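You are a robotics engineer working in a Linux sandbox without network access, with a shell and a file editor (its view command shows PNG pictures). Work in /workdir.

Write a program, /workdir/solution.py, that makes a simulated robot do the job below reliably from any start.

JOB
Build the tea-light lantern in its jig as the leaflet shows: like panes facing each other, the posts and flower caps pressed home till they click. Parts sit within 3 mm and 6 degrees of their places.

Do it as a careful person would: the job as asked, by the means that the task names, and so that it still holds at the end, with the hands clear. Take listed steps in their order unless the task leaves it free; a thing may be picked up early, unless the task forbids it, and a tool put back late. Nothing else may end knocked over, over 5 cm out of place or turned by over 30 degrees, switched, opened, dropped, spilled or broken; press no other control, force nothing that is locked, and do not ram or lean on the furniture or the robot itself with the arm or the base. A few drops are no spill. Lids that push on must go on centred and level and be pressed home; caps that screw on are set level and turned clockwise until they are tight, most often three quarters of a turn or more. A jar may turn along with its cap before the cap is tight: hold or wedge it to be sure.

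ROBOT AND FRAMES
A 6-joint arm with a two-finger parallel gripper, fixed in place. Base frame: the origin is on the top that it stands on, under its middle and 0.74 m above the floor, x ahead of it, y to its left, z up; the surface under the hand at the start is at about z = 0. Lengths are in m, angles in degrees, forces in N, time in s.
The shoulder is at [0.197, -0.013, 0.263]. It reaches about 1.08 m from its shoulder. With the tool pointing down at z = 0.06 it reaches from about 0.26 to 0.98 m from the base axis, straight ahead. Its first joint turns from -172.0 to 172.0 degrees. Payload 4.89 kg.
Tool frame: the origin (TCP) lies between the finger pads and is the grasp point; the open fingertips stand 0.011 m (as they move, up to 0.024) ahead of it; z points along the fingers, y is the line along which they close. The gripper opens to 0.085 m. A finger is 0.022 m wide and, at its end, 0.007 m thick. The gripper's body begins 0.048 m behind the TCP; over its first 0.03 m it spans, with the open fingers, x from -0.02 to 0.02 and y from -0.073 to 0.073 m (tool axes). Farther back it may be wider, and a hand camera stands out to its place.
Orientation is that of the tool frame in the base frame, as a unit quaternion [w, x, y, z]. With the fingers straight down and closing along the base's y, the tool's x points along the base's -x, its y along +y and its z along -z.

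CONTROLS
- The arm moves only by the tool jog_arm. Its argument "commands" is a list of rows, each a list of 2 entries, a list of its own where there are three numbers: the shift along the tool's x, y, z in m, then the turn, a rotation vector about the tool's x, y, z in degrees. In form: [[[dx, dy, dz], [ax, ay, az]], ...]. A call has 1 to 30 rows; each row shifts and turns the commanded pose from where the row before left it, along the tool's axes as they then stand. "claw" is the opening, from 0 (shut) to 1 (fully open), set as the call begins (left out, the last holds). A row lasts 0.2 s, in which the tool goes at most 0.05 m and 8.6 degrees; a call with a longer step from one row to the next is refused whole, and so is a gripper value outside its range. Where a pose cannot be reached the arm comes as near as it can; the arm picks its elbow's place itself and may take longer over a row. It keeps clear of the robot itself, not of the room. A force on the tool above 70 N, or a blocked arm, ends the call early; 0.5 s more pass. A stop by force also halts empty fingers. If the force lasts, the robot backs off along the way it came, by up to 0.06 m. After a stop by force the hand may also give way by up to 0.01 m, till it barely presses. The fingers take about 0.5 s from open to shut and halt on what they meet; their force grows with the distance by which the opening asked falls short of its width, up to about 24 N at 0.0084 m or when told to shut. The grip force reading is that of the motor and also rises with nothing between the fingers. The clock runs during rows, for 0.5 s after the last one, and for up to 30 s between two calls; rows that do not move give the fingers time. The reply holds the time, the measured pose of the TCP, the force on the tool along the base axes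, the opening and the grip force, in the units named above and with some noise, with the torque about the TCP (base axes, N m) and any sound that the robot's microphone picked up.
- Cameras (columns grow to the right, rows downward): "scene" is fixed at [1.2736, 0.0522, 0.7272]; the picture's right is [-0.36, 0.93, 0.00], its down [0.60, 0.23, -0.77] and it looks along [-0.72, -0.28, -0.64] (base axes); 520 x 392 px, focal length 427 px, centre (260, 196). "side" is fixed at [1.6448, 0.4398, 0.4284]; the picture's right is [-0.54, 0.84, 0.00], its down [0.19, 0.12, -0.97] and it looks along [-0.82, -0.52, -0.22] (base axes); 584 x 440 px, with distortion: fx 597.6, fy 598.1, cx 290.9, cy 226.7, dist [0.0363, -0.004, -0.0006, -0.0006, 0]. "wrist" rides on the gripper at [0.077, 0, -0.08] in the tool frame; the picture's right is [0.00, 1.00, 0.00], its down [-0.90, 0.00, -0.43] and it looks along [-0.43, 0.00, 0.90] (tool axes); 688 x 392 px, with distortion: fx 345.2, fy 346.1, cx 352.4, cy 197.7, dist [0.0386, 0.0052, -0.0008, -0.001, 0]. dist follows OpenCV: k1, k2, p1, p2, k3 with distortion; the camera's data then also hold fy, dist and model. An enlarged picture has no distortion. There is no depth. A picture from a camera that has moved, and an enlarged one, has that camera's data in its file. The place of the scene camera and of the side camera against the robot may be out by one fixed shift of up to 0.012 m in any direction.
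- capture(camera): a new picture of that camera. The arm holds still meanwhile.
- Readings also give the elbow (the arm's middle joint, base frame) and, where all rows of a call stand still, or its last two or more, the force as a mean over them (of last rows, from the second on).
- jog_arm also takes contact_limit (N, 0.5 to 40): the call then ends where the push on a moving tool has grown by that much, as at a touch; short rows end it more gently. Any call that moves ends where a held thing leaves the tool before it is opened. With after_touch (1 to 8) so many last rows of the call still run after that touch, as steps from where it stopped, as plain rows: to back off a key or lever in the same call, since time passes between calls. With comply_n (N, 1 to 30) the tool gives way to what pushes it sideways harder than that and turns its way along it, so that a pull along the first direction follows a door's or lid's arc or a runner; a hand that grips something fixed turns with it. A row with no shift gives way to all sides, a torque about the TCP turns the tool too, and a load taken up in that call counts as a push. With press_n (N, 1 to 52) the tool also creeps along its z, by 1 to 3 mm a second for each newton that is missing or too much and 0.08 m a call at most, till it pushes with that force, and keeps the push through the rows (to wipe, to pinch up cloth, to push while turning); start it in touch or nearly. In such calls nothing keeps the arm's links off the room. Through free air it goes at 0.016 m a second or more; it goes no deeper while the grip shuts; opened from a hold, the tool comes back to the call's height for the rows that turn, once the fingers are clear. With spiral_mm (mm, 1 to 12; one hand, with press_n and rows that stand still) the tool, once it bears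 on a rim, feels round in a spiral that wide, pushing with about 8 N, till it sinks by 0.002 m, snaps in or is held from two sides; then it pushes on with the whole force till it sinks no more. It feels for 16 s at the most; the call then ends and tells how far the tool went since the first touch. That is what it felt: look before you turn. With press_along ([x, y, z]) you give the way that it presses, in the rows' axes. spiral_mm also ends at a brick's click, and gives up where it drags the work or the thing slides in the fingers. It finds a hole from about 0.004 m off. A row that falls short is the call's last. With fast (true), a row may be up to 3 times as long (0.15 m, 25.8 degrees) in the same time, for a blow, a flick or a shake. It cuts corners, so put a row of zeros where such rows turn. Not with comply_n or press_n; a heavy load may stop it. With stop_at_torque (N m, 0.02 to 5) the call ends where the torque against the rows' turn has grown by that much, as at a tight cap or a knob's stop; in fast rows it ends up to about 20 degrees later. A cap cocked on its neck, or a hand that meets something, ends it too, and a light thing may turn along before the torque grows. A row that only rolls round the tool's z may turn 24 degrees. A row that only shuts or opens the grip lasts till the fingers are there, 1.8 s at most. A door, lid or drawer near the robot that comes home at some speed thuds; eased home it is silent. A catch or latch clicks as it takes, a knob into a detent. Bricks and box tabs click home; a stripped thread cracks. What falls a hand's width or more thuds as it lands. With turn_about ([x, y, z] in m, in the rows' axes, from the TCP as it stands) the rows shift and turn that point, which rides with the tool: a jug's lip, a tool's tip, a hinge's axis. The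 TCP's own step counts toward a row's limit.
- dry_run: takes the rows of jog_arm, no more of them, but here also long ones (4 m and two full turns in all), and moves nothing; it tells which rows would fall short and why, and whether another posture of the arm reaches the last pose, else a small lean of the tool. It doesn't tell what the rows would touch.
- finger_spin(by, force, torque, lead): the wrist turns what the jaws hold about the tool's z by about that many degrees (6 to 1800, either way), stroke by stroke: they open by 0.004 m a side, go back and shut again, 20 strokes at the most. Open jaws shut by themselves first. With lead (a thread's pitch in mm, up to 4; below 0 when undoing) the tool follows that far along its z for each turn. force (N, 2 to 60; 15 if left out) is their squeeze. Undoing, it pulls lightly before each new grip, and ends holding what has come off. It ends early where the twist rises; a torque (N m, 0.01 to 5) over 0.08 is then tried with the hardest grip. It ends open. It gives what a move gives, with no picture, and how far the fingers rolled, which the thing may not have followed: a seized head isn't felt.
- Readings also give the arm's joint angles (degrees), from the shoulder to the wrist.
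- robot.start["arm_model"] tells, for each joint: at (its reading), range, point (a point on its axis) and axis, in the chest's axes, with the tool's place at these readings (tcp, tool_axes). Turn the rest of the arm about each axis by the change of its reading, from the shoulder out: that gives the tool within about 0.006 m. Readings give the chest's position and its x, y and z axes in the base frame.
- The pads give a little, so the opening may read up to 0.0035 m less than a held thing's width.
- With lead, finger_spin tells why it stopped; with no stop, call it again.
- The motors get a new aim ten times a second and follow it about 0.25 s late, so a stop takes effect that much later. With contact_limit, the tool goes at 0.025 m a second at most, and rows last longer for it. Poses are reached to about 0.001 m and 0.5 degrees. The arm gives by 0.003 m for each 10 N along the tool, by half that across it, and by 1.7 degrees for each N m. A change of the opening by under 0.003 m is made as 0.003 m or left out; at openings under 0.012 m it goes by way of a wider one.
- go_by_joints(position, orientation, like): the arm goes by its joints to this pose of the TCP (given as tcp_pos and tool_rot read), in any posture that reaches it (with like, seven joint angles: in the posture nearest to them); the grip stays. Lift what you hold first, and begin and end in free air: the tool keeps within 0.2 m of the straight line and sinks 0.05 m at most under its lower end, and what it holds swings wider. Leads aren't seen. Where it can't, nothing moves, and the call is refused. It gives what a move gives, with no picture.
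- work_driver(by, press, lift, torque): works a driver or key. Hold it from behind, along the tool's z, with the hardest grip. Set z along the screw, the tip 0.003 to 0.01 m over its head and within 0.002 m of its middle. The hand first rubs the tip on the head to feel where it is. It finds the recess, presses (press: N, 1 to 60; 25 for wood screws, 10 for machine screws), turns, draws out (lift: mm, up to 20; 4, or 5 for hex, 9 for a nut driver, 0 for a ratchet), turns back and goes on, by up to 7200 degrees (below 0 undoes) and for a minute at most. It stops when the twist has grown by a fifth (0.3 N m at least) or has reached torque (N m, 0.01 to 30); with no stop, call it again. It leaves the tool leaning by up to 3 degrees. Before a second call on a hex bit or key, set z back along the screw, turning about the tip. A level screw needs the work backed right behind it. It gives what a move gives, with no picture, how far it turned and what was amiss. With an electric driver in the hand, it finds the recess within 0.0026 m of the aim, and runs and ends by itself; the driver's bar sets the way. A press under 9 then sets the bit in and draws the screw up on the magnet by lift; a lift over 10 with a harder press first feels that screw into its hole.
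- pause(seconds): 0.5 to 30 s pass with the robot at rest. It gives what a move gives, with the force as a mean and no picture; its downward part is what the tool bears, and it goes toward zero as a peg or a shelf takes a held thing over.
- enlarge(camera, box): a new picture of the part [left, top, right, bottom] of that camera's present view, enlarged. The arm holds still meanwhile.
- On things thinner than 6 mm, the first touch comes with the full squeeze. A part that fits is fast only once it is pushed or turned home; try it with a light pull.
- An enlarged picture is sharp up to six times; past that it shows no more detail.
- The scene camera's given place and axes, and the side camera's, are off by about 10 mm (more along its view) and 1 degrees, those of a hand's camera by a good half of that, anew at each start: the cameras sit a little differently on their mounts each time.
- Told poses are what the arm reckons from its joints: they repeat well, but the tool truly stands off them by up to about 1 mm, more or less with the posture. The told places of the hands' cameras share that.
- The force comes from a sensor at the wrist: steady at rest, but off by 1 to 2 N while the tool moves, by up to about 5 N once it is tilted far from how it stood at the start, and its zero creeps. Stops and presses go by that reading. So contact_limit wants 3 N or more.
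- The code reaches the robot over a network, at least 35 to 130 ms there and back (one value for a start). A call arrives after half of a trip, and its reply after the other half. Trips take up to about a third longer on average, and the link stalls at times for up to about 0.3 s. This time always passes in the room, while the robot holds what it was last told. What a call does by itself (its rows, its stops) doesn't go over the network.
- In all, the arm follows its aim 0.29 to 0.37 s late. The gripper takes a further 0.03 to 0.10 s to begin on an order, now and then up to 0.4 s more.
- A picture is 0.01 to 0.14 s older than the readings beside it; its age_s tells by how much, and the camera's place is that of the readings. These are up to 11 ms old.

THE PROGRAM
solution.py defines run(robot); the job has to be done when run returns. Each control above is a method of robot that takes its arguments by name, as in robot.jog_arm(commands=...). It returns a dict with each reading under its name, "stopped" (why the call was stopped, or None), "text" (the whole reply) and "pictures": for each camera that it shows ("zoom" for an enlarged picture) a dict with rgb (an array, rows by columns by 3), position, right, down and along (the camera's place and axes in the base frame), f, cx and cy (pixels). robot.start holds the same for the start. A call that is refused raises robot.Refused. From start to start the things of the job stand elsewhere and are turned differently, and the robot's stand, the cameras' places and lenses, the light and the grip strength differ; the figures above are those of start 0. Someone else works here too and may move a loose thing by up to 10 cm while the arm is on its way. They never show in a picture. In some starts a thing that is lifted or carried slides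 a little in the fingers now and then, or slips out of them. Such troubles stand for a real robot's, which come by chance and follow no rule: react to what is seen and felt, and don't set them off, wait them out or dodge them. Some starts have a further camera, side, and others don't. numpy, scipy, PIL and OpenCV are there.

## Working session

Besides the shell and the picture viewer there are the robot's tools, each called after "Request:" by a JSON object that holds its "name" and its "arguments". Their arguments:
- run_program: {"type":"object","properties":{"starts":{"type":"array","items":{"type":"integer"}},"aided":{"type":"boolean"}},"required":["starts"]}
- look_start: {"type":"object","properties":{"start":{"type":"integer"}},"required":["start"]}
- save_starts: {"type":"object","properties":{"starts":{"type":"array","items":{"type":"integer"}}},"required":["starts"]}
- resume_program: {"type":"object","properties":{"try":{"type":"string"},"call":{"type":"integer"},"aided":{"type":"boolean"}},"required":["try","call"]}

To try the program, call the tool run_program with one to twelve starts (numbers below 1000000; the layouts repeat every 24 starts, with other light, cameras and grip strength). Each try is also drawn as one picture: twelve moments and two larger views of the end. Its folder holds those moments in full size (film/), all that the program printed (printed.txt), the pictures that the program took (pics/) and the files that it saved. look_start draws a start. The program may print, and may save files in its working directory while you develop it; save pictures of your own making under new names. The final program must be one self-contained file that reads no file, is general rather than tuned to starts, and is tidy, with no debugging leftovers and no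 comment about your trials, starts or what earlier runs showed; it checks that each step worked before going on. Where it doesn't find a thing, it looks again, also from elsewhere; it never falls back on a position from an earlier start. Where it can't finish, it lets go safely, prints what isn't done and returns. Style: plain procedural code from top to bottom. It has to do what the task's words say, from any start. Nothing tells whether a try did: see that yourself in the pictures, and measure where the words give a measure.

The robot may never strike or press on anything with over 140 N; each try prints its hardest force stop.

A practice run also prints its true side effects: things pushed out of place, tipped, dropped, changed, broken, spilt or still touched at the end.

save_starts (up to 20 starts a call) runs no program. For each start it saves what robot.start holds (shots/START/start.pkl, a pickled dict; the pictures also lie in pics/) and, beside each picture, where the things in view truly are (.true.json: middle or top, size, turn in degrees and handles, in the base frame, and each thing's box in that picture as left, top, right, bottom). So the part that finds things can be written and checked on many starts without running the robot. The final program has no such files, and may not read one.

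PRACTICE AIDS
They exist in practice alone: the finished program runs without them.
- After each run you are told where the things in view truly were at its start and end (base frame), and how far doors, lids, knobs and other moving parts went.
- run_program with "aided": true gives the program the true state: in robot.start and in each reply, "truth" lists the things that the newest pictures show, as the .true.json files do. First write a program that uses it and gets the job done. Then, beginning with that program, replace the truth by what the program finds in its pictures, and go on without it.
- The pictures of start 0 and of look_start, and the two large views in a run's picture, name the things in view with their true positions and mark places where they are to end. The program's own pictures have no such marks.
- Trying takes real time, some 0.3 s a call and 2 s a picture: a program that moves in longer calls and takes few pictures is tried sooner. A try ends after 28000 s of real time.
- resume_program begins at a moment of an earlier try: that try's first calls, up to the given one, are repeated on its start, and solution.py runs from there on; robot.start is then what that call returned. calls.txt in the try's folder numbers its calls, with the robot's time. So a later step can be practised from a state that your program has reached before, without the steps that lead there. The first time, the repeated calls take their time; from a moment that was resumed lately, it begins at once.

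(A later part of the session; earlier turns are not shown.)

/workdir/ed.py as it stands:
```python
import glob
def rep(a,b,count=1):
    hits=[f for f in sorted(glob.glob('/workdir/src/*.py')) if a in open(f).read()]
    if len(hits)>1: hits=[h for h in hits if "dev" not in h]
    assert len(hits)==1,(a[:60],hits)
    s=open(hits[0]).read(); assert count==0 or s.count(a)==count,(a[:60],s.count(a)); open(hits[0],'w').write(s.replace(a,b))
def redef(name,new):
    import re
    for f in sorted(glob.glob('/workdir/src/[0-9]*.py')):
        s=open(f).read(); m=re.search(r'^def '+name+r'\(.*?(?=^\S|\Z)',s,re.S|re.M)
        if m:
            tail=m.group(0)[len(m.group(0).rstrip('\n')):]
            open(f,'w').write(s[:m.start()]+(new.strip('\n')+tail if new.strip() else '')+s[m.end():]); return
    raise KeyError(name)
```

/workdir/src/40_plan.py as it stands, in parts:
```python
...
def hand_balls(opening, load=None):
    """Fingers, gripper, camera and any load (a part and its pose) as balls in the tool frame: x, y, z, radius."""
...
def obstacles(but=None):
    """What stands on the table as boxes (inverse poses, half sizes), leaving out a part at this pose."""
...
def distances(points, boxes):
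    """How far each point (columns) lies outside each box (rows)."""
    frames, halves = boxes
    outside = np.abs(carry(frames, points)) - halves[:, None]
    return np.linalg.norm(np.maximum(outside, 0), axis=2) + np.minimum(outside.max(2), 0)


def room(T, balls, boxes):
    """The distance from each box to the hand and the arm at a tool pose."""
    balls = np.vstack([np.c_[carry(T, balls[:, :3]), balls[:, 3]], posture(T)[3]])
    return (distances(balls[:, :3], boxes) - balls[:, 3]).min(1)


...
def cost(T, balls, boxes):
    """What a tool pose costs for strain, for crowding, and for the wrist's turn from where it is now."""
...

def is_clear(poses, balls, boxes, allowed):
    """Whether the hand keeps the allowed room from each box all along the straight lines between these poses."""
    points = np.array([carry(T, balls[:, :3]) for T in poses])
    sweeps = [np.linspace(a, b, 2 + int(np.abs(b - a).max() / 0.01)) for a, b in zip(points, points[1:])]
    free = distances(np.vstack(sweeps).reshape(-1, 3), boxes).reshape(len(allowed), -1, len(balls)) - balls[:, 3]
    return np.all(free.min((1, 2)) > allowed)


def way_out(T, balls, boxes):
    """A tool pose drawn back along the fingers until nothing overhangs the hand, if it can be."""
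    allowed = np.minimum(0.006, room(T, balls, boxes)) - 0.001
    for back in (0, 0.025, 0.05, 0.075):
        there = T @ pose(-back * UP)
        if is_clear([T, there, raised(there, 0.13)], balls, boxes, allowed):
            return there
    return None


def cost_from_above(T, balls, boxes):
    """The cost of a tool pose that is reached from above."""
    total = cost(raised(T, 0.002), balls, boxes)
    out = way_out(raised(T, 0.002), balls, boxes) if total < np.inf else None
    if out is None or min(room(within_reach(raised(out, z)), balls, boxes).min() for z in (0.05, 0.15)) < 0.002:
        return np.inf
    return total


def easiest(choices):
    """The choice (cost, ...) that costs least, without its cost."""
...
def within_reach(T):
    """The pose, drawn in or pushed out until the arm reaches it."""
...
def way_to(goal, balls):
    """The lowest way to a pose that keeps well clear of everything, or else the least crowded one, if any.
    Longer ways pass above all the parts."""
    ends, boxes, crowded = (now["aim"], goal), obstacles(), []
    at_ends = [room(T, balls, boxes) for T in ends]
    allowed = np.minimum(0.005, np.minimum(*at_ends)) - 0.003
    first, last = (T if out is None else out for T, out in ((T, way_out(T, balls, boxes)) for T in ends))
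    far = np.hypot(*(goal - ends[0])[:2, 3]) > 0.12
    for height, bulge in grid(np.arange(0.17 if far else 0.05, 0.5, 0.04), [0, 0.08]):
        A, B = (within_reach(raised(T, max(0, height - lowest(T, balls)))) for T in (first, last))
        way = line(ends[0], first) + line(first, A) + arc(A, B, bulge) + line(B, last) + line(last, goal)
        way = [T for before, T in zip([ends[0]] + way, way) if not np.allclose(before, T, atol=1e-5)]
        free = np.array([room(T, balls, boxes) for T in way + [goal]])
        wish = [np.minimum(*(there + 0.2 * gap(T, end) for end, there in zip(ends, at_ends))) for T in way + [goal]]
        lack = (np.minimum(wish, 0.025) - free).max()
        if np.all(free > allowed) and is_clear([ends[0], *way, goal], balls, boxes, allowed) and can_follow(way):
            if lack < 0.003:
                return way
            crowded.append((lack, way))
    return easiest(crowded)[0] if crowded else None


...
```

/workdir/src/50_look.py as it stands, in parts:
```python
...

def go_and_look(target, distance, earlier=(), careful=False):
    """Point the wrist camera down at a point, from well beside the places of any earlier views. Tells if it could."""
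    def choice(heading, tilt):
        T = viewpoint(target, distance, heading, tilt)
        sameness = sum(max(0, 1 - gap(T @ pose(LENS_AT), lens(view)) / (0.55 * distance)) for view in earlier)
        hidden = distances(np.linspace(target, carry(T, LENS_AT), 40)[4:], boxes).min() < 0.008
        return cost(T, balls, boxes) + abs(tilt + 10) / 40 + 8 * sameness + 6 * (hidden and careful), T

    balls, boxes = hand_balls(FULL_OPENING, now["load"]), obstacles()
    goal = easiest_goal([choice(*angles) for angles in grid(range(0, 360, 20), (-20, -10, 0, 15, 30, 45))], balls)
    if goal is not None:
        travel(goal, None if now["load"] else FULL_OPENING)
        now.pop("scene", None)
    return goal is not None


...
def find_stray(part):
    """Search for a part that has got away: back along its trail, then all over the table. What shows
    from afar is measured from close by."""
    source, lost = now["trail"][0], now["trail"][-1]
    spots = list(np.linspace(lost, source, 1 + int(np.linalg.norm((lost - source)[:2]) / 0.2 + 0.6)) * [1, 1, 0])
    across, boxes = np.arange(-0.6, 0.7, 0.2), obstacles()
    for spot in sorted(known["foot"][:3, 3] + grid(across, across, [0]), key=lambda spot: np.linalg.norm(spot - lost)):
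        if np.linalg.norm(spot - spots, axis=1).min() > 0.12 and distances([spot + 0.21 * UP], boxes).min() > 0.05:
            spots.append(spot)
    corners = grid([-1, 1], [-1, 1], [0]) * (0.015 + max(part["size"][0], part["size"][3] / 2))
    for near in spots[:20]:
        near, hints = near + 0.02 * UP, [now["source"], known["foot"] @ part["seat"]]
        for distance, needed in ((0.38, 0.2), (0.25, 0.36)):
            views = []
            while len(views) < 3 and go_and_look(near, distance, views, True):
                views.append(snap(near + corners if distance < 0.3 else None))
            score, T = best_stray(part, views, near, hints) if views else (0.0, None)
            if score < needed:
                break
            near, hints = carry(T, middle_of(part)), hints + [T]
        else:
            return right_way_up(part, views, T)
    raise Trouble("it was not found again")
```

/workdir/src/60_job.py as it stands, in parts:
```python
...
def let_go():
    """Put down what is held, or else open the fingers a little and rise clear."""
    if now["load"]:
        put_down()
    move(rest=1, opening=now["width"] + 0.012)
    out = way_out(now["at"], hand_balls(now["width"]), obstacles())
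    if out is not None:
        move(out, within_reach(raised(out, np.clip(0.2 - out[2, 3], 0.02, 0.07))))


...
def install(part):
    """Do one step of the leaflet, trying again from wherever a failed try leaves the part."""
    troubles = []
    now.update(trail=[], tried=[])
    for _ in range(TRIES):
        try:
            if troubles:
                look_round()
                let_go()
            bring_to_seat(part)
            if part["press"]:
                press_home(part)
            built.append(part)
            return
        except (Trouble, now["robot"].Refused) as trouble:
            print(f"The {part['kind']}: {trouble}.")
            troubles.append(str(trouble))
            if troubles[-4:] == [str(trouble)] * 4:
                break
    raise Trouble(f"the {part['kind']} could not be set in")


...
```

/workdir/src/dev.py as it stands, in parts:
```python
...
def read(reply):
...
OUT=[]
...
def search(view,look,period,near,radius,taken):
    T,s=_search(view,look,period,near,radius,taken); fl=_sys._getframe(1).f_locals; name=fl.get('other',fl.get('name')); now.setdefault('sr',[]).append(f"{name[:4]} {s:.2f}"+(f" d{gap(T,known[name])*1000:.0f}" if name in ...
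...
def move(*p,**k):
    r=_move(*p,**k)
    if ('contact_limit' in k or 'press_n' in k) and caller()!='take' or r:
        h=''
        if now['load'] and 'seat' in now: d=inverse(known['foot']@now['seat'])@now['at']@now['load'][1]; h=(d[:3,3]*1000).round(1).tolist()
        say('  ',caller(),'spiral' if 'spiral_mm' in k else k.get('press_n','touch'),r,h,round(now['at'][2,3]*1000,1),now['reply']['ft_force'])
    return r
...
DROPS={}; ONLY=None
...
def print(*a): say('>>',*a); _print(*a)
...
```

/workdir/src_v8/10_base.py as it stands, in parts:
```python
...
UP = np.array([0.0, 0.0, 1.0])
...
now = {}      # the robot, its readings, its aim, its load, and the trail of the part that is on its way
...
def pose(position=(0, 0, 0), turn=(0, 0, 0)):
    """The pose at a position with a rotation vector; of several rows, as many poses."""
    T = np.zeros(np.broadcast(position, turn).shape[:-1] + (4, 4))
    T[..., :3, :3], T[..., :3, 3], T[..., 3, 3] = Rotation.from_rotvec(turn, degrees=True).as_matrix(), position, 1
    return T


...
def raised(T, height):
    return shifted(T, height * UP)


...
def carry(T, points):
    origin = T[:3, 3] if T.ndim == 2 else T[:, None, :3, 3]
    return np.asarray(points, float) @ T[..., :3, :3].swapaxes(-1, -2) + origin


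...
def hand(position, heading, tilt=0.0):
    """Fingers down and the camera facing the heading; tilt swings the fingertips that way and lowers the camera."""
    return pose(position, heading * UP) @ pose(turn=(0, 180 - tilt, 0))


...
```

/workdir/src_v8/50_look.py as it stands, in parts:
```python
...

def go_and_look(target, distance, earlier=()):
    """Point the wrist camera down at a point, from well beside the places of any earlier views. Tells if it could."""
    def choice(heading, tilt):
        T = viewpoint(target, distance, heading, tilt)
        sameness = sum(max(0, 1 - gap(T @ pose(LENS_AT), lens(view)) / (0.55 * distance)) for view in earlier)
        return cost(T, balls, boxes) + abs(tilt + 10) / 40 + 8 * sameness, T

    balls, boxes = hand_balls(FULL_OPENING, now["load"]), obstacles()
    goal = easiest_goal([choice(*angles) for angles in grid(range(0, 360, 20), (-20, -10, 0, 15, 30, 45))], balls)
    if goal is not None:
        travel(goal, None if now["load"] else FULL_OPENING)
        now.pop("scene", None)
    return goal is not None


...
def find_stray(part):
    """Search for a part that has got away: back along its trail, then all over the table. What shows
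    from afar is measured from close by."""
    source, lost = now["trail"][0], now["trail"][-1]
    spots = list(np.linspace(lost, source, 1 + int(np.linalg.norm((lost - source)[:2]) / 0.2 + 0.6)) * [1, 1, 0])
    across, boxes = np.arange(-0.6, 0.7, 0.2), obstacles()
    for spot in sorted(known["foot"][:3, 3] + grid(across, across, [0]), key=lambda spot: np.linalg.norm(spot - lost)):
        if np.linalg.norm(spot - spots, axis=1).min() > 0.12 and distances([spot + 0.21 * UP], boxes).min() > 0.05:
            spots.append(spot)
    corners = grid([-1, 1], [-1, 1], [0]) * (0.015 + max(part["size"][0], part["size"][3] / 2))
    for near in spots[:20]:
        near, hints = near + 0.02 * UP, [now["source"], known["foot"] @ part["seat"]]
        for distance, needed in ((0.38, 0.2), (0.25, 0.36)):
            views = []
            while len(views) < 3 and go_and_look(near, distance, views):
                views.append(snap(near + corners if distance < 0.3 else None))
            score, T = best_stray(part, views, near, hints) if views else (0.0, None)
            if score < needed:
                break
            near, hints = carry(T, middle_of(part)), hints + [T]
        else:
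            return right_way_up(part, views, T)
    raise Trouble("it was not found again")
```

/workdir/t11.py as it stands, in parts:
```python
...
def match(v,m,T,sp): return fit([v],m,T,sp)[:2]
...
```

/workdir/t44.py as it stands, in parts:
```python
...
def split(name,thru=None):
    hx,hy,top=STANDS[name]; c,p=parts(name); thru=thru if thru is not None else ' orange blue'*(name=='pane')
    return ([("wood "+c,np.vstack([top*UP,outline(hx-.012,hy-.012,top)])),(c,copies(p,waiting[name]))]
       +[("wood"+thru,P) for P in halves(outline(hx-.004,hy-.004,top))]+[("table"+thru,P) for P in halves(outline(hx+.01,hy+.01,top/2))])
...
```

```bash
cd /workdir; python3 - <<'E'
from ed import *
redef('is_clear','''
def squeeze(poses, balls, boxes, allowed):
    """By how much the hand comes nearer to a box than allowed, on the straight lines between these poses."""
    points = np.array([carry(T, balls[:, :3]) for T in poses])
    sweeps = [np.linspace(a, b, 2 + int(np.abs(b - a).max() / 0.01)) for a, b in zip(points, points[1:])]
    free = distances(np.vstack(sweeps).reshape(-1, 3), boxes).reshape(len(allowed), -1, len(balls)) - balls[:, 3]
    return max(0, (allowed - free.min((1, 2))).max())
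''')
redef('way_out','''
def way_out(T, balls, boxes):
    """Draw a tool pose back along the fingers until nothing overhangs the hand. Gives it, and any squeeze left."""
    allowed, ways = np.minimum(0.006, room(T, balls, boxes)) - 0.001, []
    for back in (0, 0.025, 0.05, 0.075):
        out = T @ pose(-back * UP)
        ways.append((out, squeeze([T, out, raised(out, 0.13)], balls, boxes, allowed)))
        if not ways[-1][1]:
            break
    return min(ways, key=lambda way: way[1])
''')
redef('cost_from_above','''
def cost_from_above(T, balls, boxes):
    """The cost of a tool pose that is reached from above."""
    total = cost(raised(T, 0.002), balls, boxes)
    if total < np.inf:
        out, tight = way_out(raised(T, 0.002), balls, boxes)
        if tight or min(room(within_reach(raised(out, z)), balls, boxes).min() for z in (0.05, 0.15)) < 0.002:
            return np.inf
    return total
''')
rep("first, last = (T if out is None else out for T, out in ((T, way_out(T, balls, boxes)) for T in ends))","first, last = (way_out(T, balls, boxes)[0] for T in ends)")
rep("and is_clear([ends[0], *way, goal], balls, boxes, allowed) and","and not squeeze([ends[0], *way, goal], balls, boxes, allowed) and")
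rep('''    out = way_out(now["at"], hand_balls(now["width"]), obstacles())
    if out is not None:
        move(out,''','''    out, _ = way_out(now["at"], hand_balls(now["width"]), obstacles())
    move(out,''')
rep("6 * (hidden and careful)","6 * hidden")
rep('earlier=(), careful=False):','earlier=()):')
rep('go_and_look(near, distance, views, True):','go_and_look(near, distance, views):')
rep('''    """Point the wrist camera down at a point, from well beside the places of any earlier views. Tells if it could."""''','''    """Point the wrist camera down at a point, with nothing in between and from well beside the places
    of any earlier views. Tells if it could."""''')
rep("if troubles[-4:] == [str(trouble)] * 4:","if troubles[-4:] == [str(trouble)] * 4 and not now[\"load\"]:")
E
cat sim.py | head -60; time python3 sim.py $(seq 0 23) 2>&1 | tail -30
```

```text
"""offline planner test: kinematics only"""
import sys,pickle,numpy as np,time
from off import *
import off
G=globals()
exec(''.join(open(f).read() for f in sorted(glob.glob('/workdir/src/[0-9]*.py'))))
np.set_printoptions(suppress=True,precision=3)
def layouts():
    try: return pickle.load(open('layouts.pkl','rb'))
    except FileNotFoundError: pass
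    import tab; out={}
    for s in range(24):
        d=pickle.load(open(f'shots/{s}/start.pkl','rb')); TT=tab.truth(s); known.clear(); now['scene']=view_of(d['pictures']['scene']); waiting.update({kind: SLOTS.get(kind, np.zeros((1, 3))) for kind in PARTS})
        guess('foot'); [guess(n) for n in wanted()]; sh=[]
        for n,tn in [('cup','brass cup'),('tea light','pink tea light'),('post','corner post'),('pane','pane'),('roof frame','roof frame'),('cap','flower cap')]:
            L=[t for t in TT if tn in t['name']]; c=np.mean([t['centre'] for t in L],0)*[1,1,0]
            if n in known and n!='pane': sh.append(c-known[n][:3,3])
            known[n]=pose(c,L[0]['yaw']*UP) if n=='pane' else pose(c,turn_of(known[n]))
        for n in('foot','leaflet'): known[n]=shifted(known[n],np.median(sh,0))
        out[s]=(dict(known),{k:v for k,v in d.items() if k!='pictures'})
    pickle.dump(out,open('layouts.pkl','wb')); return out
LL=layouts()
class Robot:
    class Refused(Exception): pass
    def __init__(s,d): s.start=d; w,x,y,z=d['tool_rot']; s.T=pose(d['tcp_pos'],Rotation.from_quat([x,y,z,w]).as_rotvec(degrees=True)); s.w=.085; s.t=0; s.worst={}
    def jog_arm(s,commands,claw=None,contact_limit=None,press_n=None,**k):
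        for sh,tu in commands:
            assert np.linalg.norm(sh)<=.05 and np.linalg.norm(tu)<=8.6
            s.T=s.T@pose(sh,tu); s.t+=.2 if not contact_limit else max(.2,np.linalg.norm(sh)/.025)
            p=posture(s.T); b=obstacles(); r=room(s.T,hand_balls(s.w),b)
            if 'foot' in known and 'leaflet' in known: s.worst['wall']=min(s.worst.get('wall',9),r[2:4].min())
            s.worst['smin']=min(s.worst.get('smin',9),p[2]); s.worst['smax']=max(s.worst.get('smax',0),p[2]); s.worst['roll']=max(s.worst.get('roll',0),abs(p[1]))
        s.t+=.6
        if claw is not None: s.w=max(claw*.0852,now['part']['width'] if claw==0 else 0)
        q=Rotation.from_matrix(s.T[:3,:3]).as_quat()
        return dict(tcp_pos=s.T[:3,3],tool_rot=[q[3],*q[:3]],gripper_width=s.w,stopped='touch' if contact_limit==4 else None,heard='snap' if press_n else None)
    def dry_run(s,commands): assert len(commands)<=30; return dict(text='')
def snap(*a,**k): return {}
def guess(name): known[name]=TRUE[name]; return True
def measure(model,T,*a,**k): return T,1.0,{}
def likeness(*a): return [1.0]
def fit(views,model,T,*a,**k): return T,1.0,np.eye(4)
def visible(*a): return 1.0
def search(view,look,period,near,radius,taken):
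    f=sys._getframe(1).f_locals; return TRUE[f['other']],0.9*(f['other']==f['name'])
def colour_at(T): slot=(inverse(known['pane'])@T)[:3,3]; return 'orange' if slot[0]*slot[1]>0 else 'blue'
_install=install
def install(part): now['part']=part; _install(part)
_choose=choose_hold
def choose_hold(*a):
    h,T=_choose(*a)
    if h['tilt']: TILTS.append((sys._getframe(1).f_code.co_name,h['kind'],int(h['tilt'])))
    return h,T
if __name__=='__main__':
    for s in map(int,sys.argv[1:]):
        TRUE,d=LL[s%24]; TRUE=dict(TRUE); TILTS=[]; r=Robot(d); t0=time.time(); sys.stdout.write(f'{s} ')
        run(r); print('   ',round(r.t),'s',{k:round(float(v),3) for k,v in r.worst.items()},TILTS,round(time.time()-t0))
9 The lantern is built.
    455 s {'smin': 0.201, 'smax': 0.808, 'roll': 151.883, 'wall': 0.057} [('fetch', 'post', -10), ('fetch', 'post', -20), ('fetch', 'cap', 10), ('fetch', 'cap', 20), ('fetch', 'cap', 20), ('fetch', 'cap', -20)] 9
10 The lantern is built.
    446 s {'smin': 0.204, 'smax': 0.807, 'roll': 147.297, 'wall': 0.085} [('fetch', 'post', 10), ('fetch', 'post', -10), ('fetch', 'cap', -10), ('fetch', 'cap', 20)] 9
11 The lantern is built.
    444 s {'smin': 0.204, 'smax': 0.808, 'roll': 148.49, 'wall': 0.072} [('fetch', 'post', -10), ('fetch', 'post', -20), ('fetch', 'cap', 10), ('fetch', 'cap', 20)] 9
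12 The lantern is built.
    453 s {'smin': 0.22, 'smax': 0.803, 'roll': 120.345, 'wall': 0.097} [('fetch', 'pane', 10), ('fetch', 'cap', -10)] 10
13 The lantern is built.
    446 s {'smin': 0.196, 'smax': 0.785, 'roll': 152.158, 'wall': 0.063} [('fetch', 'post', 10), ('fetch', 'post', 20), ('fetch', 'pane', 10), ('fetch', 'cap', 10), ('fetch', 'cap', 20), ('fetch', 'cap', 30)] 9
14 The lantern is built.
    455 s {'smin': 0.22, 'smax': 0.808, 'roll': 139.881, 'wall': 0.021} [('fetch', 'post', 10), ('fetch', 'post', 20), ('fetch', 'pane', 20), ('fetch', 'pane', 20), ('fetch', 'cap', -10), ('fetch', 'cap', -20), ('fetch', 'cap', -20)] 10
15 The lantern is built.
    448 s {'smin': 0.173, 'smax': 0.793, 'roll': 140.539, 'wall': 0.051} [('fetch', 'post', 20), ('fetch', 'post', -10), ('fetch', 'cap', 10), ('fetch', 'cap', 10), ('fetch', 'cap', 20), ('fetch', 'cap', 10)] 9
16 The lantern is built.
    452 s {'smin': 0.196, 'smax': 0.768, 'roll': 135.706, 'wall': 0.03} [('fetch', 'tea light', 40), ('fetch', 'post', -10), ('fetch', 'pane', -10)] 9
17 The lantern is built.
    436 s {'smin': 0.193, 'smax': 0.781, 'roll': 147.194, 'wall': 0.096} [('fetch', 'cap', 10), ('fetch', 'cap', 10), ('fetch', 'cap', 10), ('fetch', 'cap', 10)] 10
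18 The lantern is built.
    451 s {'smin': 0.231, 'smax': 0.769, 'roll': 120.783, 'wall': 0.03} [('fetch', 'post', 10), ('fetch', 'pane', 20), ('fetch', 'pane', 20), ('fetch', 'cap', -10), ('fetch', 'cap', -20), ('fetch', 'cap', -30)] 9
19 The lantern is built.
    447 s {'smin': 0.197, 'smax': 0.787, 'roll': 149.099, 'wall': 0.077} [('fetch', 'post', 10), ('fetch', 'post', -20), ('fetch', 'cap', 20), ('fetch', 'cap', 20), ('fetch', 'cap', 20), ('fetch', 'cap', 20)] 10
20 The lantern is built.
    437 s {'smin': 0.21, 'smax': 0.77, 'roll': 136.051, 'wall': 0.069} [('fetch', 'post', -10), ('fetch', 'post', -20)] 10
21 The lantern is built.
    446 s {'smin': 0.195, 'smax': 0.793, 'roll': 147.406, 'wall': 0.086} [('fetch', 'post', 10), ('fetch', 'post', 20), ('fetch', 'cap', 10), ('fetch', 'cap', 30), ('fetch', 'cap', 40)] 9
22 The lantern is built.
    451 s {'smin': 0.197, 'smax': 0.796, 'roll': 150.234, 'wall': 0.063} [('fetch', 'post', -10), ('fetch', 'cap', 20), ('fetch', 'cap', 30), ('fetch', 'cap', 40)] 9
23 The lantern is built.
    448 s {'smin': 0.181, 'smax': 0.782, 'roll': 154.771, 'wall': 0.069} [('fetch', 'post', 10), ('fetch', 'post', 10), ('fetch', 'post', -20), ('fetch', 'cap', 10), ('fetch', 'cap', 20), ('fetch', 'cap', 20), ('fetch', 'cap', 30)] 10
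real	4m8.752s
user	4m8.164s
sys	0m0.526s
```

```bash
cd /workdir; sed 's#/workdir/src/\[0-9\]#/workdir/src_v8/[0-9]#' sim.py > sim_old.py; (python3 sim_old.py $(seq 0 23) > /tmp/old.txt 2>&1 &); python3 sim.py $(seq 0 23) > /tmp/new.txt 2>&1; sleep 5; diff <(sed 's/ [0-9]*$//' /tmp/old.txt) <(sed 's/ [0-9]*$//' /tmp/new.txt) | sed "s/'fetch', //g" | cut -c1-230; grep -c built /tmp/new.txt
```

```text
2c2
<     446 s {'smin': 0.232, 'smax': 0.803, 'roll': 141.744, 'wall': 0.062} [('tea light', 30), ('post', -10), ('cap', -10), ('cap', -20), ('cap', 20), ('cap', 20)]
---
>     447 s {'smin': 0.232, 'smax': 0.803, 'roll': 141.744, 'wall': 0.062} [('tea light', 30), ('post', -10), ('cap', -10), ('cap', -20), ('cap', 20), ('cap', 20)]
4c4
<     446 s {'smin': 0.254, 'smax': 0.806, 'roll': 157.971, 'wall': 0.082} [('tea light', -40), ('cap', 10), ('cap', 20), ('cap', 30), ('cap', 20)]
---
>     447 s {'smin': 0.254, 'smax': 0.806, 'roll': 157.971, 'wall': 0.082} [('tea light', -40), ('cap', 10), ('cap', 20), ('cap', 30), ('cap', 20)]
6c6
<     439 s {'smin': 0.208, 'smax': 0.793, 'roll': 143.236, 'wall': 0.089} [('post', -10), ('post', -20), ('cap', -10)]
---
>     440 s {'smin': 0.208, 'smax': 0.793, 'roll': 143.236, 'wall': 0.089} [('post', -10), ('post', -20), ('cap', -10)]
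10c10
<     442 s {'smin': 0.221, 'smax': 0.781, 'roll': 139.736, 'wall': 0.08} [('post', -10), ('cap', 20), ('cap', 20), ('cap', 20), ('cap', 10)]
---
>     444 s {'smin': 0.221, 'smax': 0.781, 'roll': 139.736, 'wall': 0.08} [('post', -10), ('cap', 20), ('cap', 20), ('cap', 20), ('cap', 10)]
12c12
<     458 s {'smin': 0.218, 'smax': 0.8, 'roll': 155.512, 'wall': 0.018} [('tea light', 30), ('post', 10), ('post', 30), ('cap', -10), ('cap', -20)]
---
>     457 s {'smin': 0.218, 'smax': 0.8, 'roll': 155.512, 'wall': 0.018} [('tea light', 30), ('post', 10), ('post', 30), ('cap', -10), ('cap', -20)]
14c14
<     450 s {'smin': 0.211, 'smax': 0.799, 'roll': 145.665, 'wall': 0.018} [('tea light', -20), ('post', 10), ('post', 20), ('pane', 20), ('pane', 10), ('cap', 10)]
---
>     451 s {'smin': 0.211, 'smax': 0.799, 'roll': 145.665, 'wall': 0.063} [('tea light', -20), ('post', 10), ('post', 20), ('pane', 20), ('pane', 10), ('cap', 10)]
16c16
<     444 s {'smin': 0.208, 'smax': 0.806, 'roll': 151.695, 'wall': 0.061} [('post', -10), ('post', -20), ('cap', 10), ('cap', 10), ('cap', 20), ('cap', 10)]
---
>     446 s {'smin': 0.208, 'smax': 0.806, 'roll': 151.695, 'wall': 0.061} [('post', -10), ('post', -20), ('cap', 10), ('cap', 10), ('cap', 20), ('cap', 10)]
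18c18
<     449 s {'smin': 0.173, 'smax': 0.793, 'roll': 150.579, 'wall': 0.081} [('post', -10), ('post', -20), ('cap', 10), ('cap', 10), ('cap', 20), ('cap', 10)]
---
>     450 s {'smin': 0.173, 'smax': 0.793, 'roll': 144.845, 'wall': 0.081} [('post', -10), ('post', -20), ('cap', 10), ('cap', 10), ('cap', 20), ('cap', 10)]
20c20
<     452 s {'smin': 0.201, 'smax': 0.808, 'roll': 151.883, 'wall': 0.057} [('post', -10), ('post', -20), ('cap', 10), ('cap', 20), ('cap', 20), ('cap', -20)]
---
>     455 s {'smin': 0.201, 'smax': 0.808, 'roll': 151.883, 'wall': 0.057} [('post', -10), ('post', -20), ('cap', 10), ('cap', 20), ('cap', 20), ('cap', -20)]
24c24
<     443 s {'smin': 0.204, 'smax': 0.808, 'roll': 148.49, 'wall': 0.072} [('post', -10), ('post', -20), ('cap', 10), ('cap', 20)]
---
>     444 s {'smin': 0.204, 'smax': 0.808, 'roll': 148.49, 'wall': 0.072} [('post', -10), ('post', -20), ('cap', 10), ('cap', 20)]
26c26
<     451 s {'smin': 0.22, 'smax': 0.803, 'roll': 120.345, 'wall': 0.097} [('pane', 10), ('cap', -10)]
---
>     453 s {'smin': 0.22, 'smax': 0.803, 'roll': 120.345, 'wall': 0.097} [('pane', 10), ('cap', -10)]
28c28
<     445 s {'smin': 0.196, 'smax': 0.785, 'roll': 162.353, 'wall': 0.048} [('post', 10), ('post', 20), ('pane', 10), ('cap', 10), ('cap', 20), ('cap', 30)]
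---
>     446 s {'smin': 0.196, 'smax': 0.785, 'roll': 152.158, 'wall': 0.063} [('post', 10), ('post', 20), ('pane', 10), ('cap', 10), ('cap', 20), ('cap', 30)]
30c30
<     452 s {'smin': 0.22, 'smax': 0.808, 'roll': 135.382, 'wall': 0.022} [('post', 10), ('post', 20), ('pane', 20), ('pane', 20), ('cap', -10), ('cap', -20), ('cap', -20)]
---
>     455 s {'smin': 0.22, 'smax': 0.808, 'roll': 139.881, 'wall': 0.021} [('post', 10), ('post', 20), ('pane', 20), ('pane', 20), ('cap', -10), ('cap', -20), ('cap', -20)]
32c32
<     447 s {'smin': 0.173, 'smax': 0.793, 'roll': 138.176, 'wall': 0.051} [('post', 20), ('post', -10), ('cap', 10), ('cap', 10), ('cap', 20), ('cap', 10)]
---
>     448 s {'smin': 0.173, 'smax': 0.793, 'roll': 140.539, 'wall': 0.051} [('post', 20), ('post', -10), ('cap', 10), ('cap', 10), ('cap', 20), ('cap', 10)]
34c34
<     450 s {'smin': 0.196, 'smax': 0.768, 'roll': 135.706, 'wall': 0.029} [('tea light', 40), ('post', -10), ('pane', -10)]
---
>     452 s {'smin': 0.196, 'smax': 0.768, 'roll': 135.706, 'wall': 0.03} [('tea light', 40), ('post', -10), ('pane', -10)]
40c40
<     446 s {'smin': 0.197, 'smax': 0.787, 'roll': 149.099, 'wall': 0.077} [('post', 10), ('post', -20), ('cap', 20), ('cap', 20), ('cap', 20), ('cap', 20)]
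---
>     447 s {'smin': 0.197, 'smax': 0.787, 'roll': 149.099, 'wall': 0.077} [('post', 10), ('post', -20), ('cap', 20), ('cap', 20), ('cap', 20), ('cap', 20)]
42c42
<     435 s {'smin': 0.21, 'smax': 0.77, 'roll': 136.051, 'wall': 0.069} [('post', -10), ('post', -20)]
---
>     437 s {'smin': 0.21, 'smax': 0.77, 'roll': 136.051, 'wall': 0.069} [('post', -10), ('post', -20)]
44c44
<     445 s {'smin': 0.195, 'smax': 0.793, 'roll': 147.406, 'wall': 0.086} [('post', 10), ('post', 20), ('cap', 10), ('cap', 30), ('cap', 40)]
---
>     446 s {'smin': 0.195, 'smax': 0.793, 'roll': 147.406, 'wall': 0.086} [('post', 10), ('post', 20), ('cap', 10), ('cap', 30), ('cap', 40)]
48c48
<     446 s {'smin': 0.181, 'smax': 0.782, 'roll': 143.057, 'wall': 0.069} [('post', 10), ('post', 10), ('post', -20), ('cap', 10), ('cap', 20), ('cap', 20), ('cap', 30)]
---
>     448 s {'smin': 0.181, 'smax': 0.782, 'roll': 154.771, 'wall': 0.069} [('post', 10), ('post', 10), ('post', -20), ('cap', 10), ('cap', 20), ('cap', 20), ('cap', 30)]
24
```

```bash
cd /workdir; python3 - <<'E'
import glob,re,numpy as np
rows=[];n=0
for f in sorted(glob.glob('runs/*/out.txt')):
    t=open(f).read(); m=re.search(r'calibrated True (\[.*?\])',t)
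    if not m: continue
    foot=np.array(eval(m.group(1)))/1000; kind=''; L=t.split('\n')
    for i,l in enumerate(L):
        k=re.match(r'\s*\d+ (cup|tea light|post|pane|roof frame|cap) ?(\w*)$',l)
        if k: kind=k.group(1); n+=1
        k=re.search(r'stopped in row (\d+): the held thing left.*(\[.*\])',l)
        if k:
            p=np.array(eval(k.group(2))); src=re.search(r'DROP from (\[.*\])',L[i+1]); s=np.array(eval(src.group(1)))/1000 if src else p*np.nan
            rows.append(f"{f[5:-8].replace('_start','s')} {kind[:4]} r{k.group(1)} foot{np.hypot(*(p-foot)[:2])*1000:.0f} src{np.hypot(*(p-s)[:2])*1000:.0f} z{p[2]*1000:.0f}")
print(n,len(rows)); print('; '.join(rows))
E
```

```text
390 1
046s102 cup r8 foot99 src144 z195
```

```bash
cd /workdir; cat >> src/dev.py <<'E'
RANDOM=None
_run2=run
def run(robot):
    global ONLY
    if RANDOM:
        rng=np.random.default_rng(int(abs(robot.start['pictures']['scene']['position'][0])*1e7)%100000)
        for group in RANDOM: DROPS[int(rng.choice(group))]=float(rng.uniform(.72,1.0))
        ONLY=list(range(max(DROPS)+1)); OUT.append('NOTE plan '+str(DROPS))
    return _run2(robot)
E
bash mk.sh "RANDOM=[[2,3,4,5]]; TRIES=8"
```

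```text
(no output)
```

Request:
{"name": "run_program", "arguments": {"starts": [158,159,160,161,162,163], "aided": true}}

```text
start 158: the program ran to its end; ended at 415 s after 186 calls; force stops 0; side effects: none; picture: runs/068_start158/film.png
truly, at the start (base frame, m): brass cup middle [0.111, -0.45, 0.006], turned -131.0 degrees; pink tea light middle [0.166, -0.62, 0.008], turned 136.0 degrees; orange pane middle [0.288, -0.801, 0.054], turned -91.0 degrees; blue pane middle [0.286, -0.916, 0.054], turned -91.0 degrees; orange pane middle [0.343, -0.917, 0.054], turned -91.0 degrees; blue pane middle [0.344, -0.802, 0.054], turned -91.0 degrees; roof frame middle [0.394, -0.322, 0.011], turned 4.0 degrees; corner post middle [0.175, -0.766, 0.068], turned -89.0 degrees; corner post middle [0.176, -0.821, 0.068], turned -89.0 degrees; corner post middle [0.177, -0.876, 0.068], turned -89.0 degrees; corner post middle [0.178, -0.931, 0.068], turned -89.0 degrees; flower cap middle [0.265, -0.159, 0.026], turned -72.0 degrees; flower cap middle [0.314, -0.143, 0.026], turned -22.0 degrees; flower cap middle [0.363, -0.126, 0.026], turned 28.0 degrees; flower cap middle [0.413, -0.11, 0.026], turned 78.0 degrees; lantern foot middle [0.285, -0.55, 0.02], turned -90.0 degrees
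truly, at the end (base frame, m): brass cup middle [0.285, -0.551, 0.033], turned -118.0 degrees; pink tea light middle [0.285, -0.551, 0.037], turned 136.0 degrees; orange pane middle [0.288, -0.801, 0.054], turned -91.0 degrees; blue pane middle [0.286, -0.916, 0.054], turned -91.0 degrees; orange pane middle [0.343, -0.917, 0.054], turned -91.0 degrees; blue pane middle [0.344, -0.802, 0.054], turned -91.0 degrees; roof frame middle [0.394, -0.322, 0.011], turned 4.0 degrees; corner post middle [0.175, -0.766, 0.068], turned -89.0 degrees; corner post middle [0.333, -0.598, 0.075], turned 90.0 degrees; corner post middle [0.177, -0.876, 0.068], turned -89.0 degrees; corner post middle [0.178, -0.931, 0.068], turned -89.0 degrees; flower cap middle [0.265, -0.159, 0.026], turned -72.0 degrees; flower cap middle [0.314, -0.143, 0.026], turned -22.0 degrees; flower cap middle [0.363, -0.126, 0.026], turned 28.0 degrees; flower cap middle [0.413, -0.11, 0.026], turned 78.0 degrees; lantern foot middle [0.285, -0.55, 0.02], turned -90.0 degrees
The post: DEV drop.
The post: it has to be put down and taken anew.
The post: it has to be put down and taken anew.
The lantern is built.

start 159: the program ran to its end; ended at 298 s after 149 calls; force stops 0; side effects: none; picture: runs/068_start159/film.png
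truly, at the start (base frame, m): brass cup middle [0.722, -0.217, 0.006], turned 25.0 degrees; pink tea light middle [0.476, -0.148, 0.008], turned -67.0 degrees; orange pane middle [0.307, -0.409, 0.054], turned 171.0 degrees; blue pane middle [0.194, -0.392, 0.054], turned 171.0 degrees; orange pane middle [0.185, -0.448, 0.054], turned 171.0 degrees; blue pane middle [0.299, -0.465, 0.054], turned 171.0 degrees; roof frame middle [0.718, -0.341, 0.011], turned 171.0 degrees; corner post middle [0.313, -0.182, 0.068], turned -160.0 degrees; corner post middle [0.261, -0.201, 0.068], turned -160.0 degrees; corner post middle [0.21, -0.22, 0.068], turned -160.0 degrees; corner post middle [0.158, -0.24, 0.068], turned -160.0 degrees; flower cap middle [0.935, -0.196, 0.026], turned -178.0 degrees; flower cap middle [0.937, -0.248, 0.026], turned -128.0 degrees; flower cap middle [0.939, -0.3, 0.026], turned -78.0 degrees; flower cap middle [0.94, -0.352, 0.026], turned -28.0 degrees
truly, at the end (base frame, m): brass cup middle [0.55, -0.285, 0.033], turned 12.0 degrees; pink tea light middle [0.55, -0.285, 0.037], turned -100.0 degrees; orange pane middle [0.307, -0.409, 0.054], turned 171.0 degrees; blue pane middle [0.194, -0.392, 0.054], turned 171.0 degrees; orange pane middle [0.185, -0.448, 0.054], turned 171.0 degrees; blue pane middle [0.299, -0.465, 0.054], turned 171.0 degrees; roof frame middle [0.718, -0.341, 0.011], turned 171.0 degrees; corner post middle [0.502, -0.333, 0.075], turned -180.0 degrees; corner post middle [0.261, -0.201, 0.068], turned -160.0 degrees; corner post middle [0.21, -0.22, 0.068], turned -160.0 degrees; corner post middle [0.158, -0.24, 0.068], turned -160.0 degrees; flower cap middle [0.935, -0.196, 0.026], turned -178.0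 degrees; flower cap middle [0.937, -0.248, 0.026], turned -128.0 degrees; flower cap middle [0.939, -0.3, 0.026], turned -78.0 degrees; flower cap middle [0.94, -0.352, 0.026], turned -28.0 degrees; lantern foot middle [0.55, -0.285, 0.02], turned -180.0 degrees
The post: DEV drop.
The post: it has to be put down and taken anew.
The lantern is built.

start 160: the program ran to its end; ended at 303 s after 146 calls; force stops 0; side effects: none; picture: runs/068_start160/film.png
truly, at the start (base frame, m): brass cup middle [0.525, 0.437, 0.006], turned 87.0 degrees; pink tea light middle [0.834, 0.643, 0.008], turned 172.0 degrees; orange pane middle [0.437, 0.021, 0.054], turned -152.0 degrees; blue pane middle [0.336, -0.034, 0.054], turned -152.0 degrees; orange pane middle [0.363, -0.084, 0.054], turned -152.0 degrees; blue pane middle [0.464, -0.029, 0.054], turned -152.0 degrees; roof frame middle [0.859, 0.267, 0.011], turned -145.0 degrees; corner post middle [0.346, 0.306, 0.068], turned -114.0 degrees; corner post middle [0.323, 0.256, 0.068], turned -114.0 degrees; corner post middle [0.3, 0.206, 0.068], turned -114.0 degrees; corner post middle [0.277, 0.156, 0.068], turned -114.0 degrees; flower cap middle [0.625, 0.559, 0.026], turned -118.0 degrees; flower cap middle [0.671, 0.534, 0.026], turned -68.0 degrees; flower cap middle [0.717, 0.509, 0.026], turned -18.0 degrees; flower cap middle [0.763, 0.485, 0.026], turned 32.0 degrees; leaflet middle [0.713, -0.087, 0.133], turned -129.0 degrees
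truly, at the end (base frame, m): brass cup middle [0.555, 0.223, 0.033], turned 74.0 degrees; pink tea light middle [0.554, 0.223, 0.037], turned -171.0 degrees; orange pane middle [0.437, 0.021, 0.054], turned -152.0 degrees; blue pane middle [0.336, -0.034, 0.054], turned -152.0 degrees; orange pane middle [0.363, -0.084, 0.054], turned -152.0 degrees; blue pane middle [0.464, -0.029, 0.054], turned -152.0 degrees; roof frame middle [0.859, 0.267, 0.011], turned -145.0 degrees; corner post middle [0.555, 0.155, 0.075], turned -135.0 degrees; corner post middle [0.323, 0.256, 0.068], turned -114.0 degrees; corner post middle [0.3, 0.206, 0.068], turned -114.0 degrees; corner post middle [0.277, 0.156, 0.068], turned -114.0 degrees; flower cap middle [0.625, 0.559, 0.026], turned -118.0 degrees; flower cap middle [0.671, 0.534, 0.026], turned -68.0 degrees; flower cap middle [0.717, 0.509, 0.026], turned -18.0 degrees; flower cap middle [0.763, 0.485, 0.026], turned 32.0 degrees; lantern foot middle [0.555, 0.223, 0.02], turned -135.0 degrees
The post: DEV drop.
The post: it has to be put down and taken anew.
The lantern is built.

start 161: the program ran to its end; ended at 425 s after 202 calls; force stops 0; side effects: none; picture: runs/068_start161/film.png
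truly, at the start (base frame, m): brass cup middle [0.468, 0.32, 0.006], turned 84.0 degrees; pink tea light middle [0.669, 0.044, 0.008], turned -179.0 degrees; orange pane middle [0.543, 0.003, 0.054], turned -139.0 degrees; blue pane middle [0.456, -0.073, 0.054], turned -139.0 degrees; orange pane middle [0.494, -0.116, 0.054], turned -139.0 degrees; blue pane middle [0.581, -0.04, 0.054], turned -139.0 degrees; roof frame middle [0.789, 0.261, 0.011], turned -53.0 degrees; corner post middle [0.462, 0.071, 0.068], turned -128.0 degrees; corner post middle [0.428, 0.027, 0.068], turned -128.0 degrees; corner post middle [0.394, -0.016, 0.068], turned -128.0 degrees; corner post middle [0.36, -0.059, 0.068], turned -128.0 degrees; flower cap middle [0.805, 0.491, 0.026], turned -148.0 degrees; flower cap middle [0.832, 0.447, 0.026], turned -98.0 degrees; flower cap middle [0.859, 0.403, 0.026], turned -48.0 degrees; flower cap middle [0.886, 0.358, 0.026], turned 2.0 degrees; glue bottle middle [0.435, -0.506, 0.088], turned -115.0 degrees
truly, at the end (base frame, m): brass cup middle [0.591, 0.187, 0.033], turned 68.0 degrees; pink tea light middle [0.59, 0.187, 0.037], turned -148.0 degrees; orange pane middle [0.544, 0.002, 0.054], turned -139.0 degrees; blue pane middle [0.456, -0.073, 0.054], turned -139.0 degrees; orange pane middle [0.494, -0.116, 0.054], turned -139.0 degrees; blue pane middle [0.581, -0.04, 0.054], turned -139.0 degrees; roof frame middle [0.789, 0.261, 0.011], turned -53.0 degrees; corner post middle [0.59, 0.255, 0.075], turned -135.0 degrees; corner post middle [0.658, 0.187, 0.075], turned -135.0 degrees; corner post middle [0.59, 0.119, 0.075], turned -135.0 degrees; corner post middle [0.52, 0.082, 0.019], turned -69.0 degrees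; flower cap middle [0.805, 0.491, 0.026], turned -148.0 degrees; flower cap middle [0.832, 0.447, 0.026], turned -98.0 degrees; flower cap middle [0.859, 0.403, 0.026], turned -48.0 degrees; flower cap middle [0.886, 0.358, 0.026], turned 2.0 degrees; pane stand middle [0.518, -0.056, 0.013], turned -139.0 degrees
The post: DEV drop.
                        ~~~~~~~~^^^^^^
  File "solution.py", line 1403, in install
    bring_to_seat(part)
    ~~~~~~~~~~~~~^^^^^^
  File "solution.py", line 1385, in bring_to_seat
    retrieve(part)
    ~~~~~~~~^^^^^^
  File "solution.py", line 1290, in retrieve
    place, seat = find_stray(part), known["foot"] @ part["seat"]
                  ~~~~~~~~~~^^^^^^
  File "solution.py", line 1604, in find_stray
    now['nspots']=0; return _find_stray(part)
                            ~~~~~~~~~~~^^^^^^
  File "solution.py", line 1099, in find_stray
    score, T = best_stray(part, views, near, hints) if views else (0.0, None)
               ~~~~~~~~~~^^^^^^^^^^^^^^^^^^^^^^^^^^
  File "solution.py", line 1608, in best_stray
    if now['nspots']>MAXSPOTS: raise KeyError('dev: search given up')
                               ^^^^^^^^^^^^^^^^^^^^^^^^^^^^^^^^^^^^^^
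KeyError: 'dev: search given up'

start 162: the program ran to its end; ended at 386 s after 200 calls; force stops 0; side effects: none; picture: runs/068_start162/film.png
truly, at the start (base frame, m): brass cup middle [0.418, -0.444, 0.006], turned -3.0 degrees; pink tea light middle [0.372, -0.237, 0.008], turned 118.0 degrees; orange pane middle [0.332, -0.771, 0.054], turned -66.0 degrees; blue pane middle [0.379, -0.876, 0.054], turned -66.0 degrees; orange pane middle [0.431, -0.853, 0.054], turned -66.0 degrees; blue pane middle [0.384, -0.748, 0.054], turned -66.0 degrees; roof frame middle [0.307, -0.358, 0.011], turned 2.0 degrees; corner post middle [0.085, -0.722, 0.068], turned -81.0 degrees; corner post middle [0.094, -0.776, 0.068], turned -81.0 degrees; corner post middle [0.102, -0.83, 0.068], turned -81.0 degrees; corner post middle [0.111, -0.885, 0.068], turned -81.0 degrees; flower cap middle [0.25, -0.132, 0.026], turned -98.0 degrees; flower cap middle [0.302, -0.139, 0.026], turned -48.0 degrees; flower cap middle [0.353, -0.146, 0.026], turned 2.0 degrees; flower cap middle [0.405, -0.153, 0.026], turned 52.0 degrees; leaflet middle [0.62, -0.468, 0.133], turned -93.0 degrees
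truly, at the end (base frame, m): brass cup middle [0.286, -0.551, 0.033], turned -16.0 degrees; pink tea light middle [0.286, -0.551, 0.037], turned 101.0 degrees; orange pane middle [0.332, -0.771, 0.054], turned -66.0 degrees; blue pane middle [0.379, -0.876, 0.054], turned -66.0 degrees; orange pane middle [0.431, -0.853, 0.054], turned -66.0 degrees; blue pane middle [0.384, -0.748, 0.054], turned -66.0 degrees; roof frame middle [0.307, -0.358, 0.011], turned 2.0 degrees; corner post middle [0.237, -0.502, 0.075], turned 90.0 degrees; corner post middle [0.333, -0.503, 0.075], turned -90.0 degrees; corner post middle [0.333, -0.599, 0.075], turned -90.0 degrees; corner post middle [0.111, -0.885, 0.068], turned -81.0 degrees; flower cap middle [0.25, -0.132, 0.026], turned -98.0 degrees; flower cap middle [0.302, -0.139, 0.026], turned -48.0 degrees; flower cap middle [0.353, -0.146, 0.026], turned 2.0 degrees; flower cap middle [0.405, -0.153, 0.026], turned 52.0 degrees; lantern foot middle [0.285, -0.55, 0.02], turned -90.0 degrees
The post: DEV drop.
The post: it has to be put down and taken anew.
The lantern is built.

start 163: the program ran to its end; ended at 321 s after 131 calls; force stops 0; side effects: none; picture: runs/068_start163/film.png
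truly, at the start (base frame, m): brass cup middle [0.541, 0.485, 0.006], turned -15.0 degrees; pink tea light middle [0.707, 0.445, 0.008], turned 95.0 degrees; orange pane middle [0.462, -0.024, 0.054], turned -125.0 degrees; blue pane middle [0.396, -0.118, 0.054], turned -125.0 degrees; orange pane middle [0.442, -0.151, 0.054], turned -125.0 degrees; blue pane middle [0.508, -0.057, 0.054], turned -125.0 degrees; roof frame middle [0.785, 0.331, 0.011], turned 74.0 degrees; corner post middle [0.383, 0.152, 0.068], turned -117.0 degrees; corner post middle [0.358, 0.103, 0.068], turned -117.0 degrees; corner post middle [0.333, 0.054, 0.068], turned -117.0 degrees; corner post middle [0.308, 0.005, 0.068], turned -117.0 degrees; flower cap middle [0.83, 0.501, 0.026], turned -139.0 degrees; flower cap middle [0.864, 0.462, 0.026], turned -89.0 degrees; flower cap middle [0.898, 0.422, 0.026], turned -39.0 degrees; flower cap middle [0.933, 0.383, 0.026], turned 11.0 degrees; pane stand middle [0.452, -0.087, 0.013], turned -125.0 degrees
truly, at the end (base frame, m): brass cup middle [0.59, 0.187, 0.033], turned -45.0 degrees; pink tea light middle [0.591, 0.188, 0.037], turned 64.0 degrees; orange pane middle [0.462, -0.024, 0.054], turned -125.0 degrees; blue pane middle [0.396, -0.118, 0.054], turned -125.0 degrees; orange pane middle [0.442, -0.151, 0.054], turned -125.0 degrees; blue pane middle [0.508, -0.057, 0.054], turned -125.0 degrees; roof frame middle [0.785, 0.331, 0.011], turned 74.0 degrees; corner post middle [0.535, 0.266, 0.026], turned 135.0 degrees; corner post middle [0.358, 0.103, 0.068], turned -117.0 degrees; corner post middle [0.333, 0.054, 0.068], turned -117.0 degrees; corner post middle [0.308, 0.005, 0.068], turned -117.0 degrees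; flower cap middle [0.83, 0.501, 0.026], turned -139.0 degrees; flower cap middle [0.864, 0.462, 0.026], turned -89.0 degrees; flower cap middle [0.898, 0.422, 0.026], turned -39.0 degrees; flower cap middle [0.933, 0.383, 0.026], turned 11.0 degrees; lantern foot middle [0.59, 0.187, 0.02], turned -135.0 degrees
The post: DEV drop.
                        ~~~~~~~~^^^^^^
  File "solution.py", line 1403, in install
    bring_to_seat(part)
    ~~~~~~~~~~~~~^^^^^^
  File "solution.py", line 1385, in bring_to_seat
    retrieve(part)
    ~~~~~~~~^^^^^^
  File "solution.py", line 1290, in retrieve
    place, seat = find_stray(part), known["foot"] @ part["seat"]
                  ~~~~~~~~~~^^^^^^
  File "solution.py", line 1604, in find_stray
    now['nspots']=0; return _find_stray(part)
                            ~~~~~~~~~~~^^^^^^
  File "solution.py", line 1099, in find_stray
    score, T = best_stray(part, views, near, hints) if views else (0.0, None)
               ~~~~~~~~~~^^^^^^^^^^^^^^^^^^^^^^^^^^
  File "solution.py", line 1608, in best_stray
    if now['nspots']>MAXSPOTS: raise KeyError('dev: search given up')
                               ^^^^^^^^^^^^^^^^^^^^^^^^^^^^^^^^^^^^^^
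KeyError: 'dev: search given up'
```

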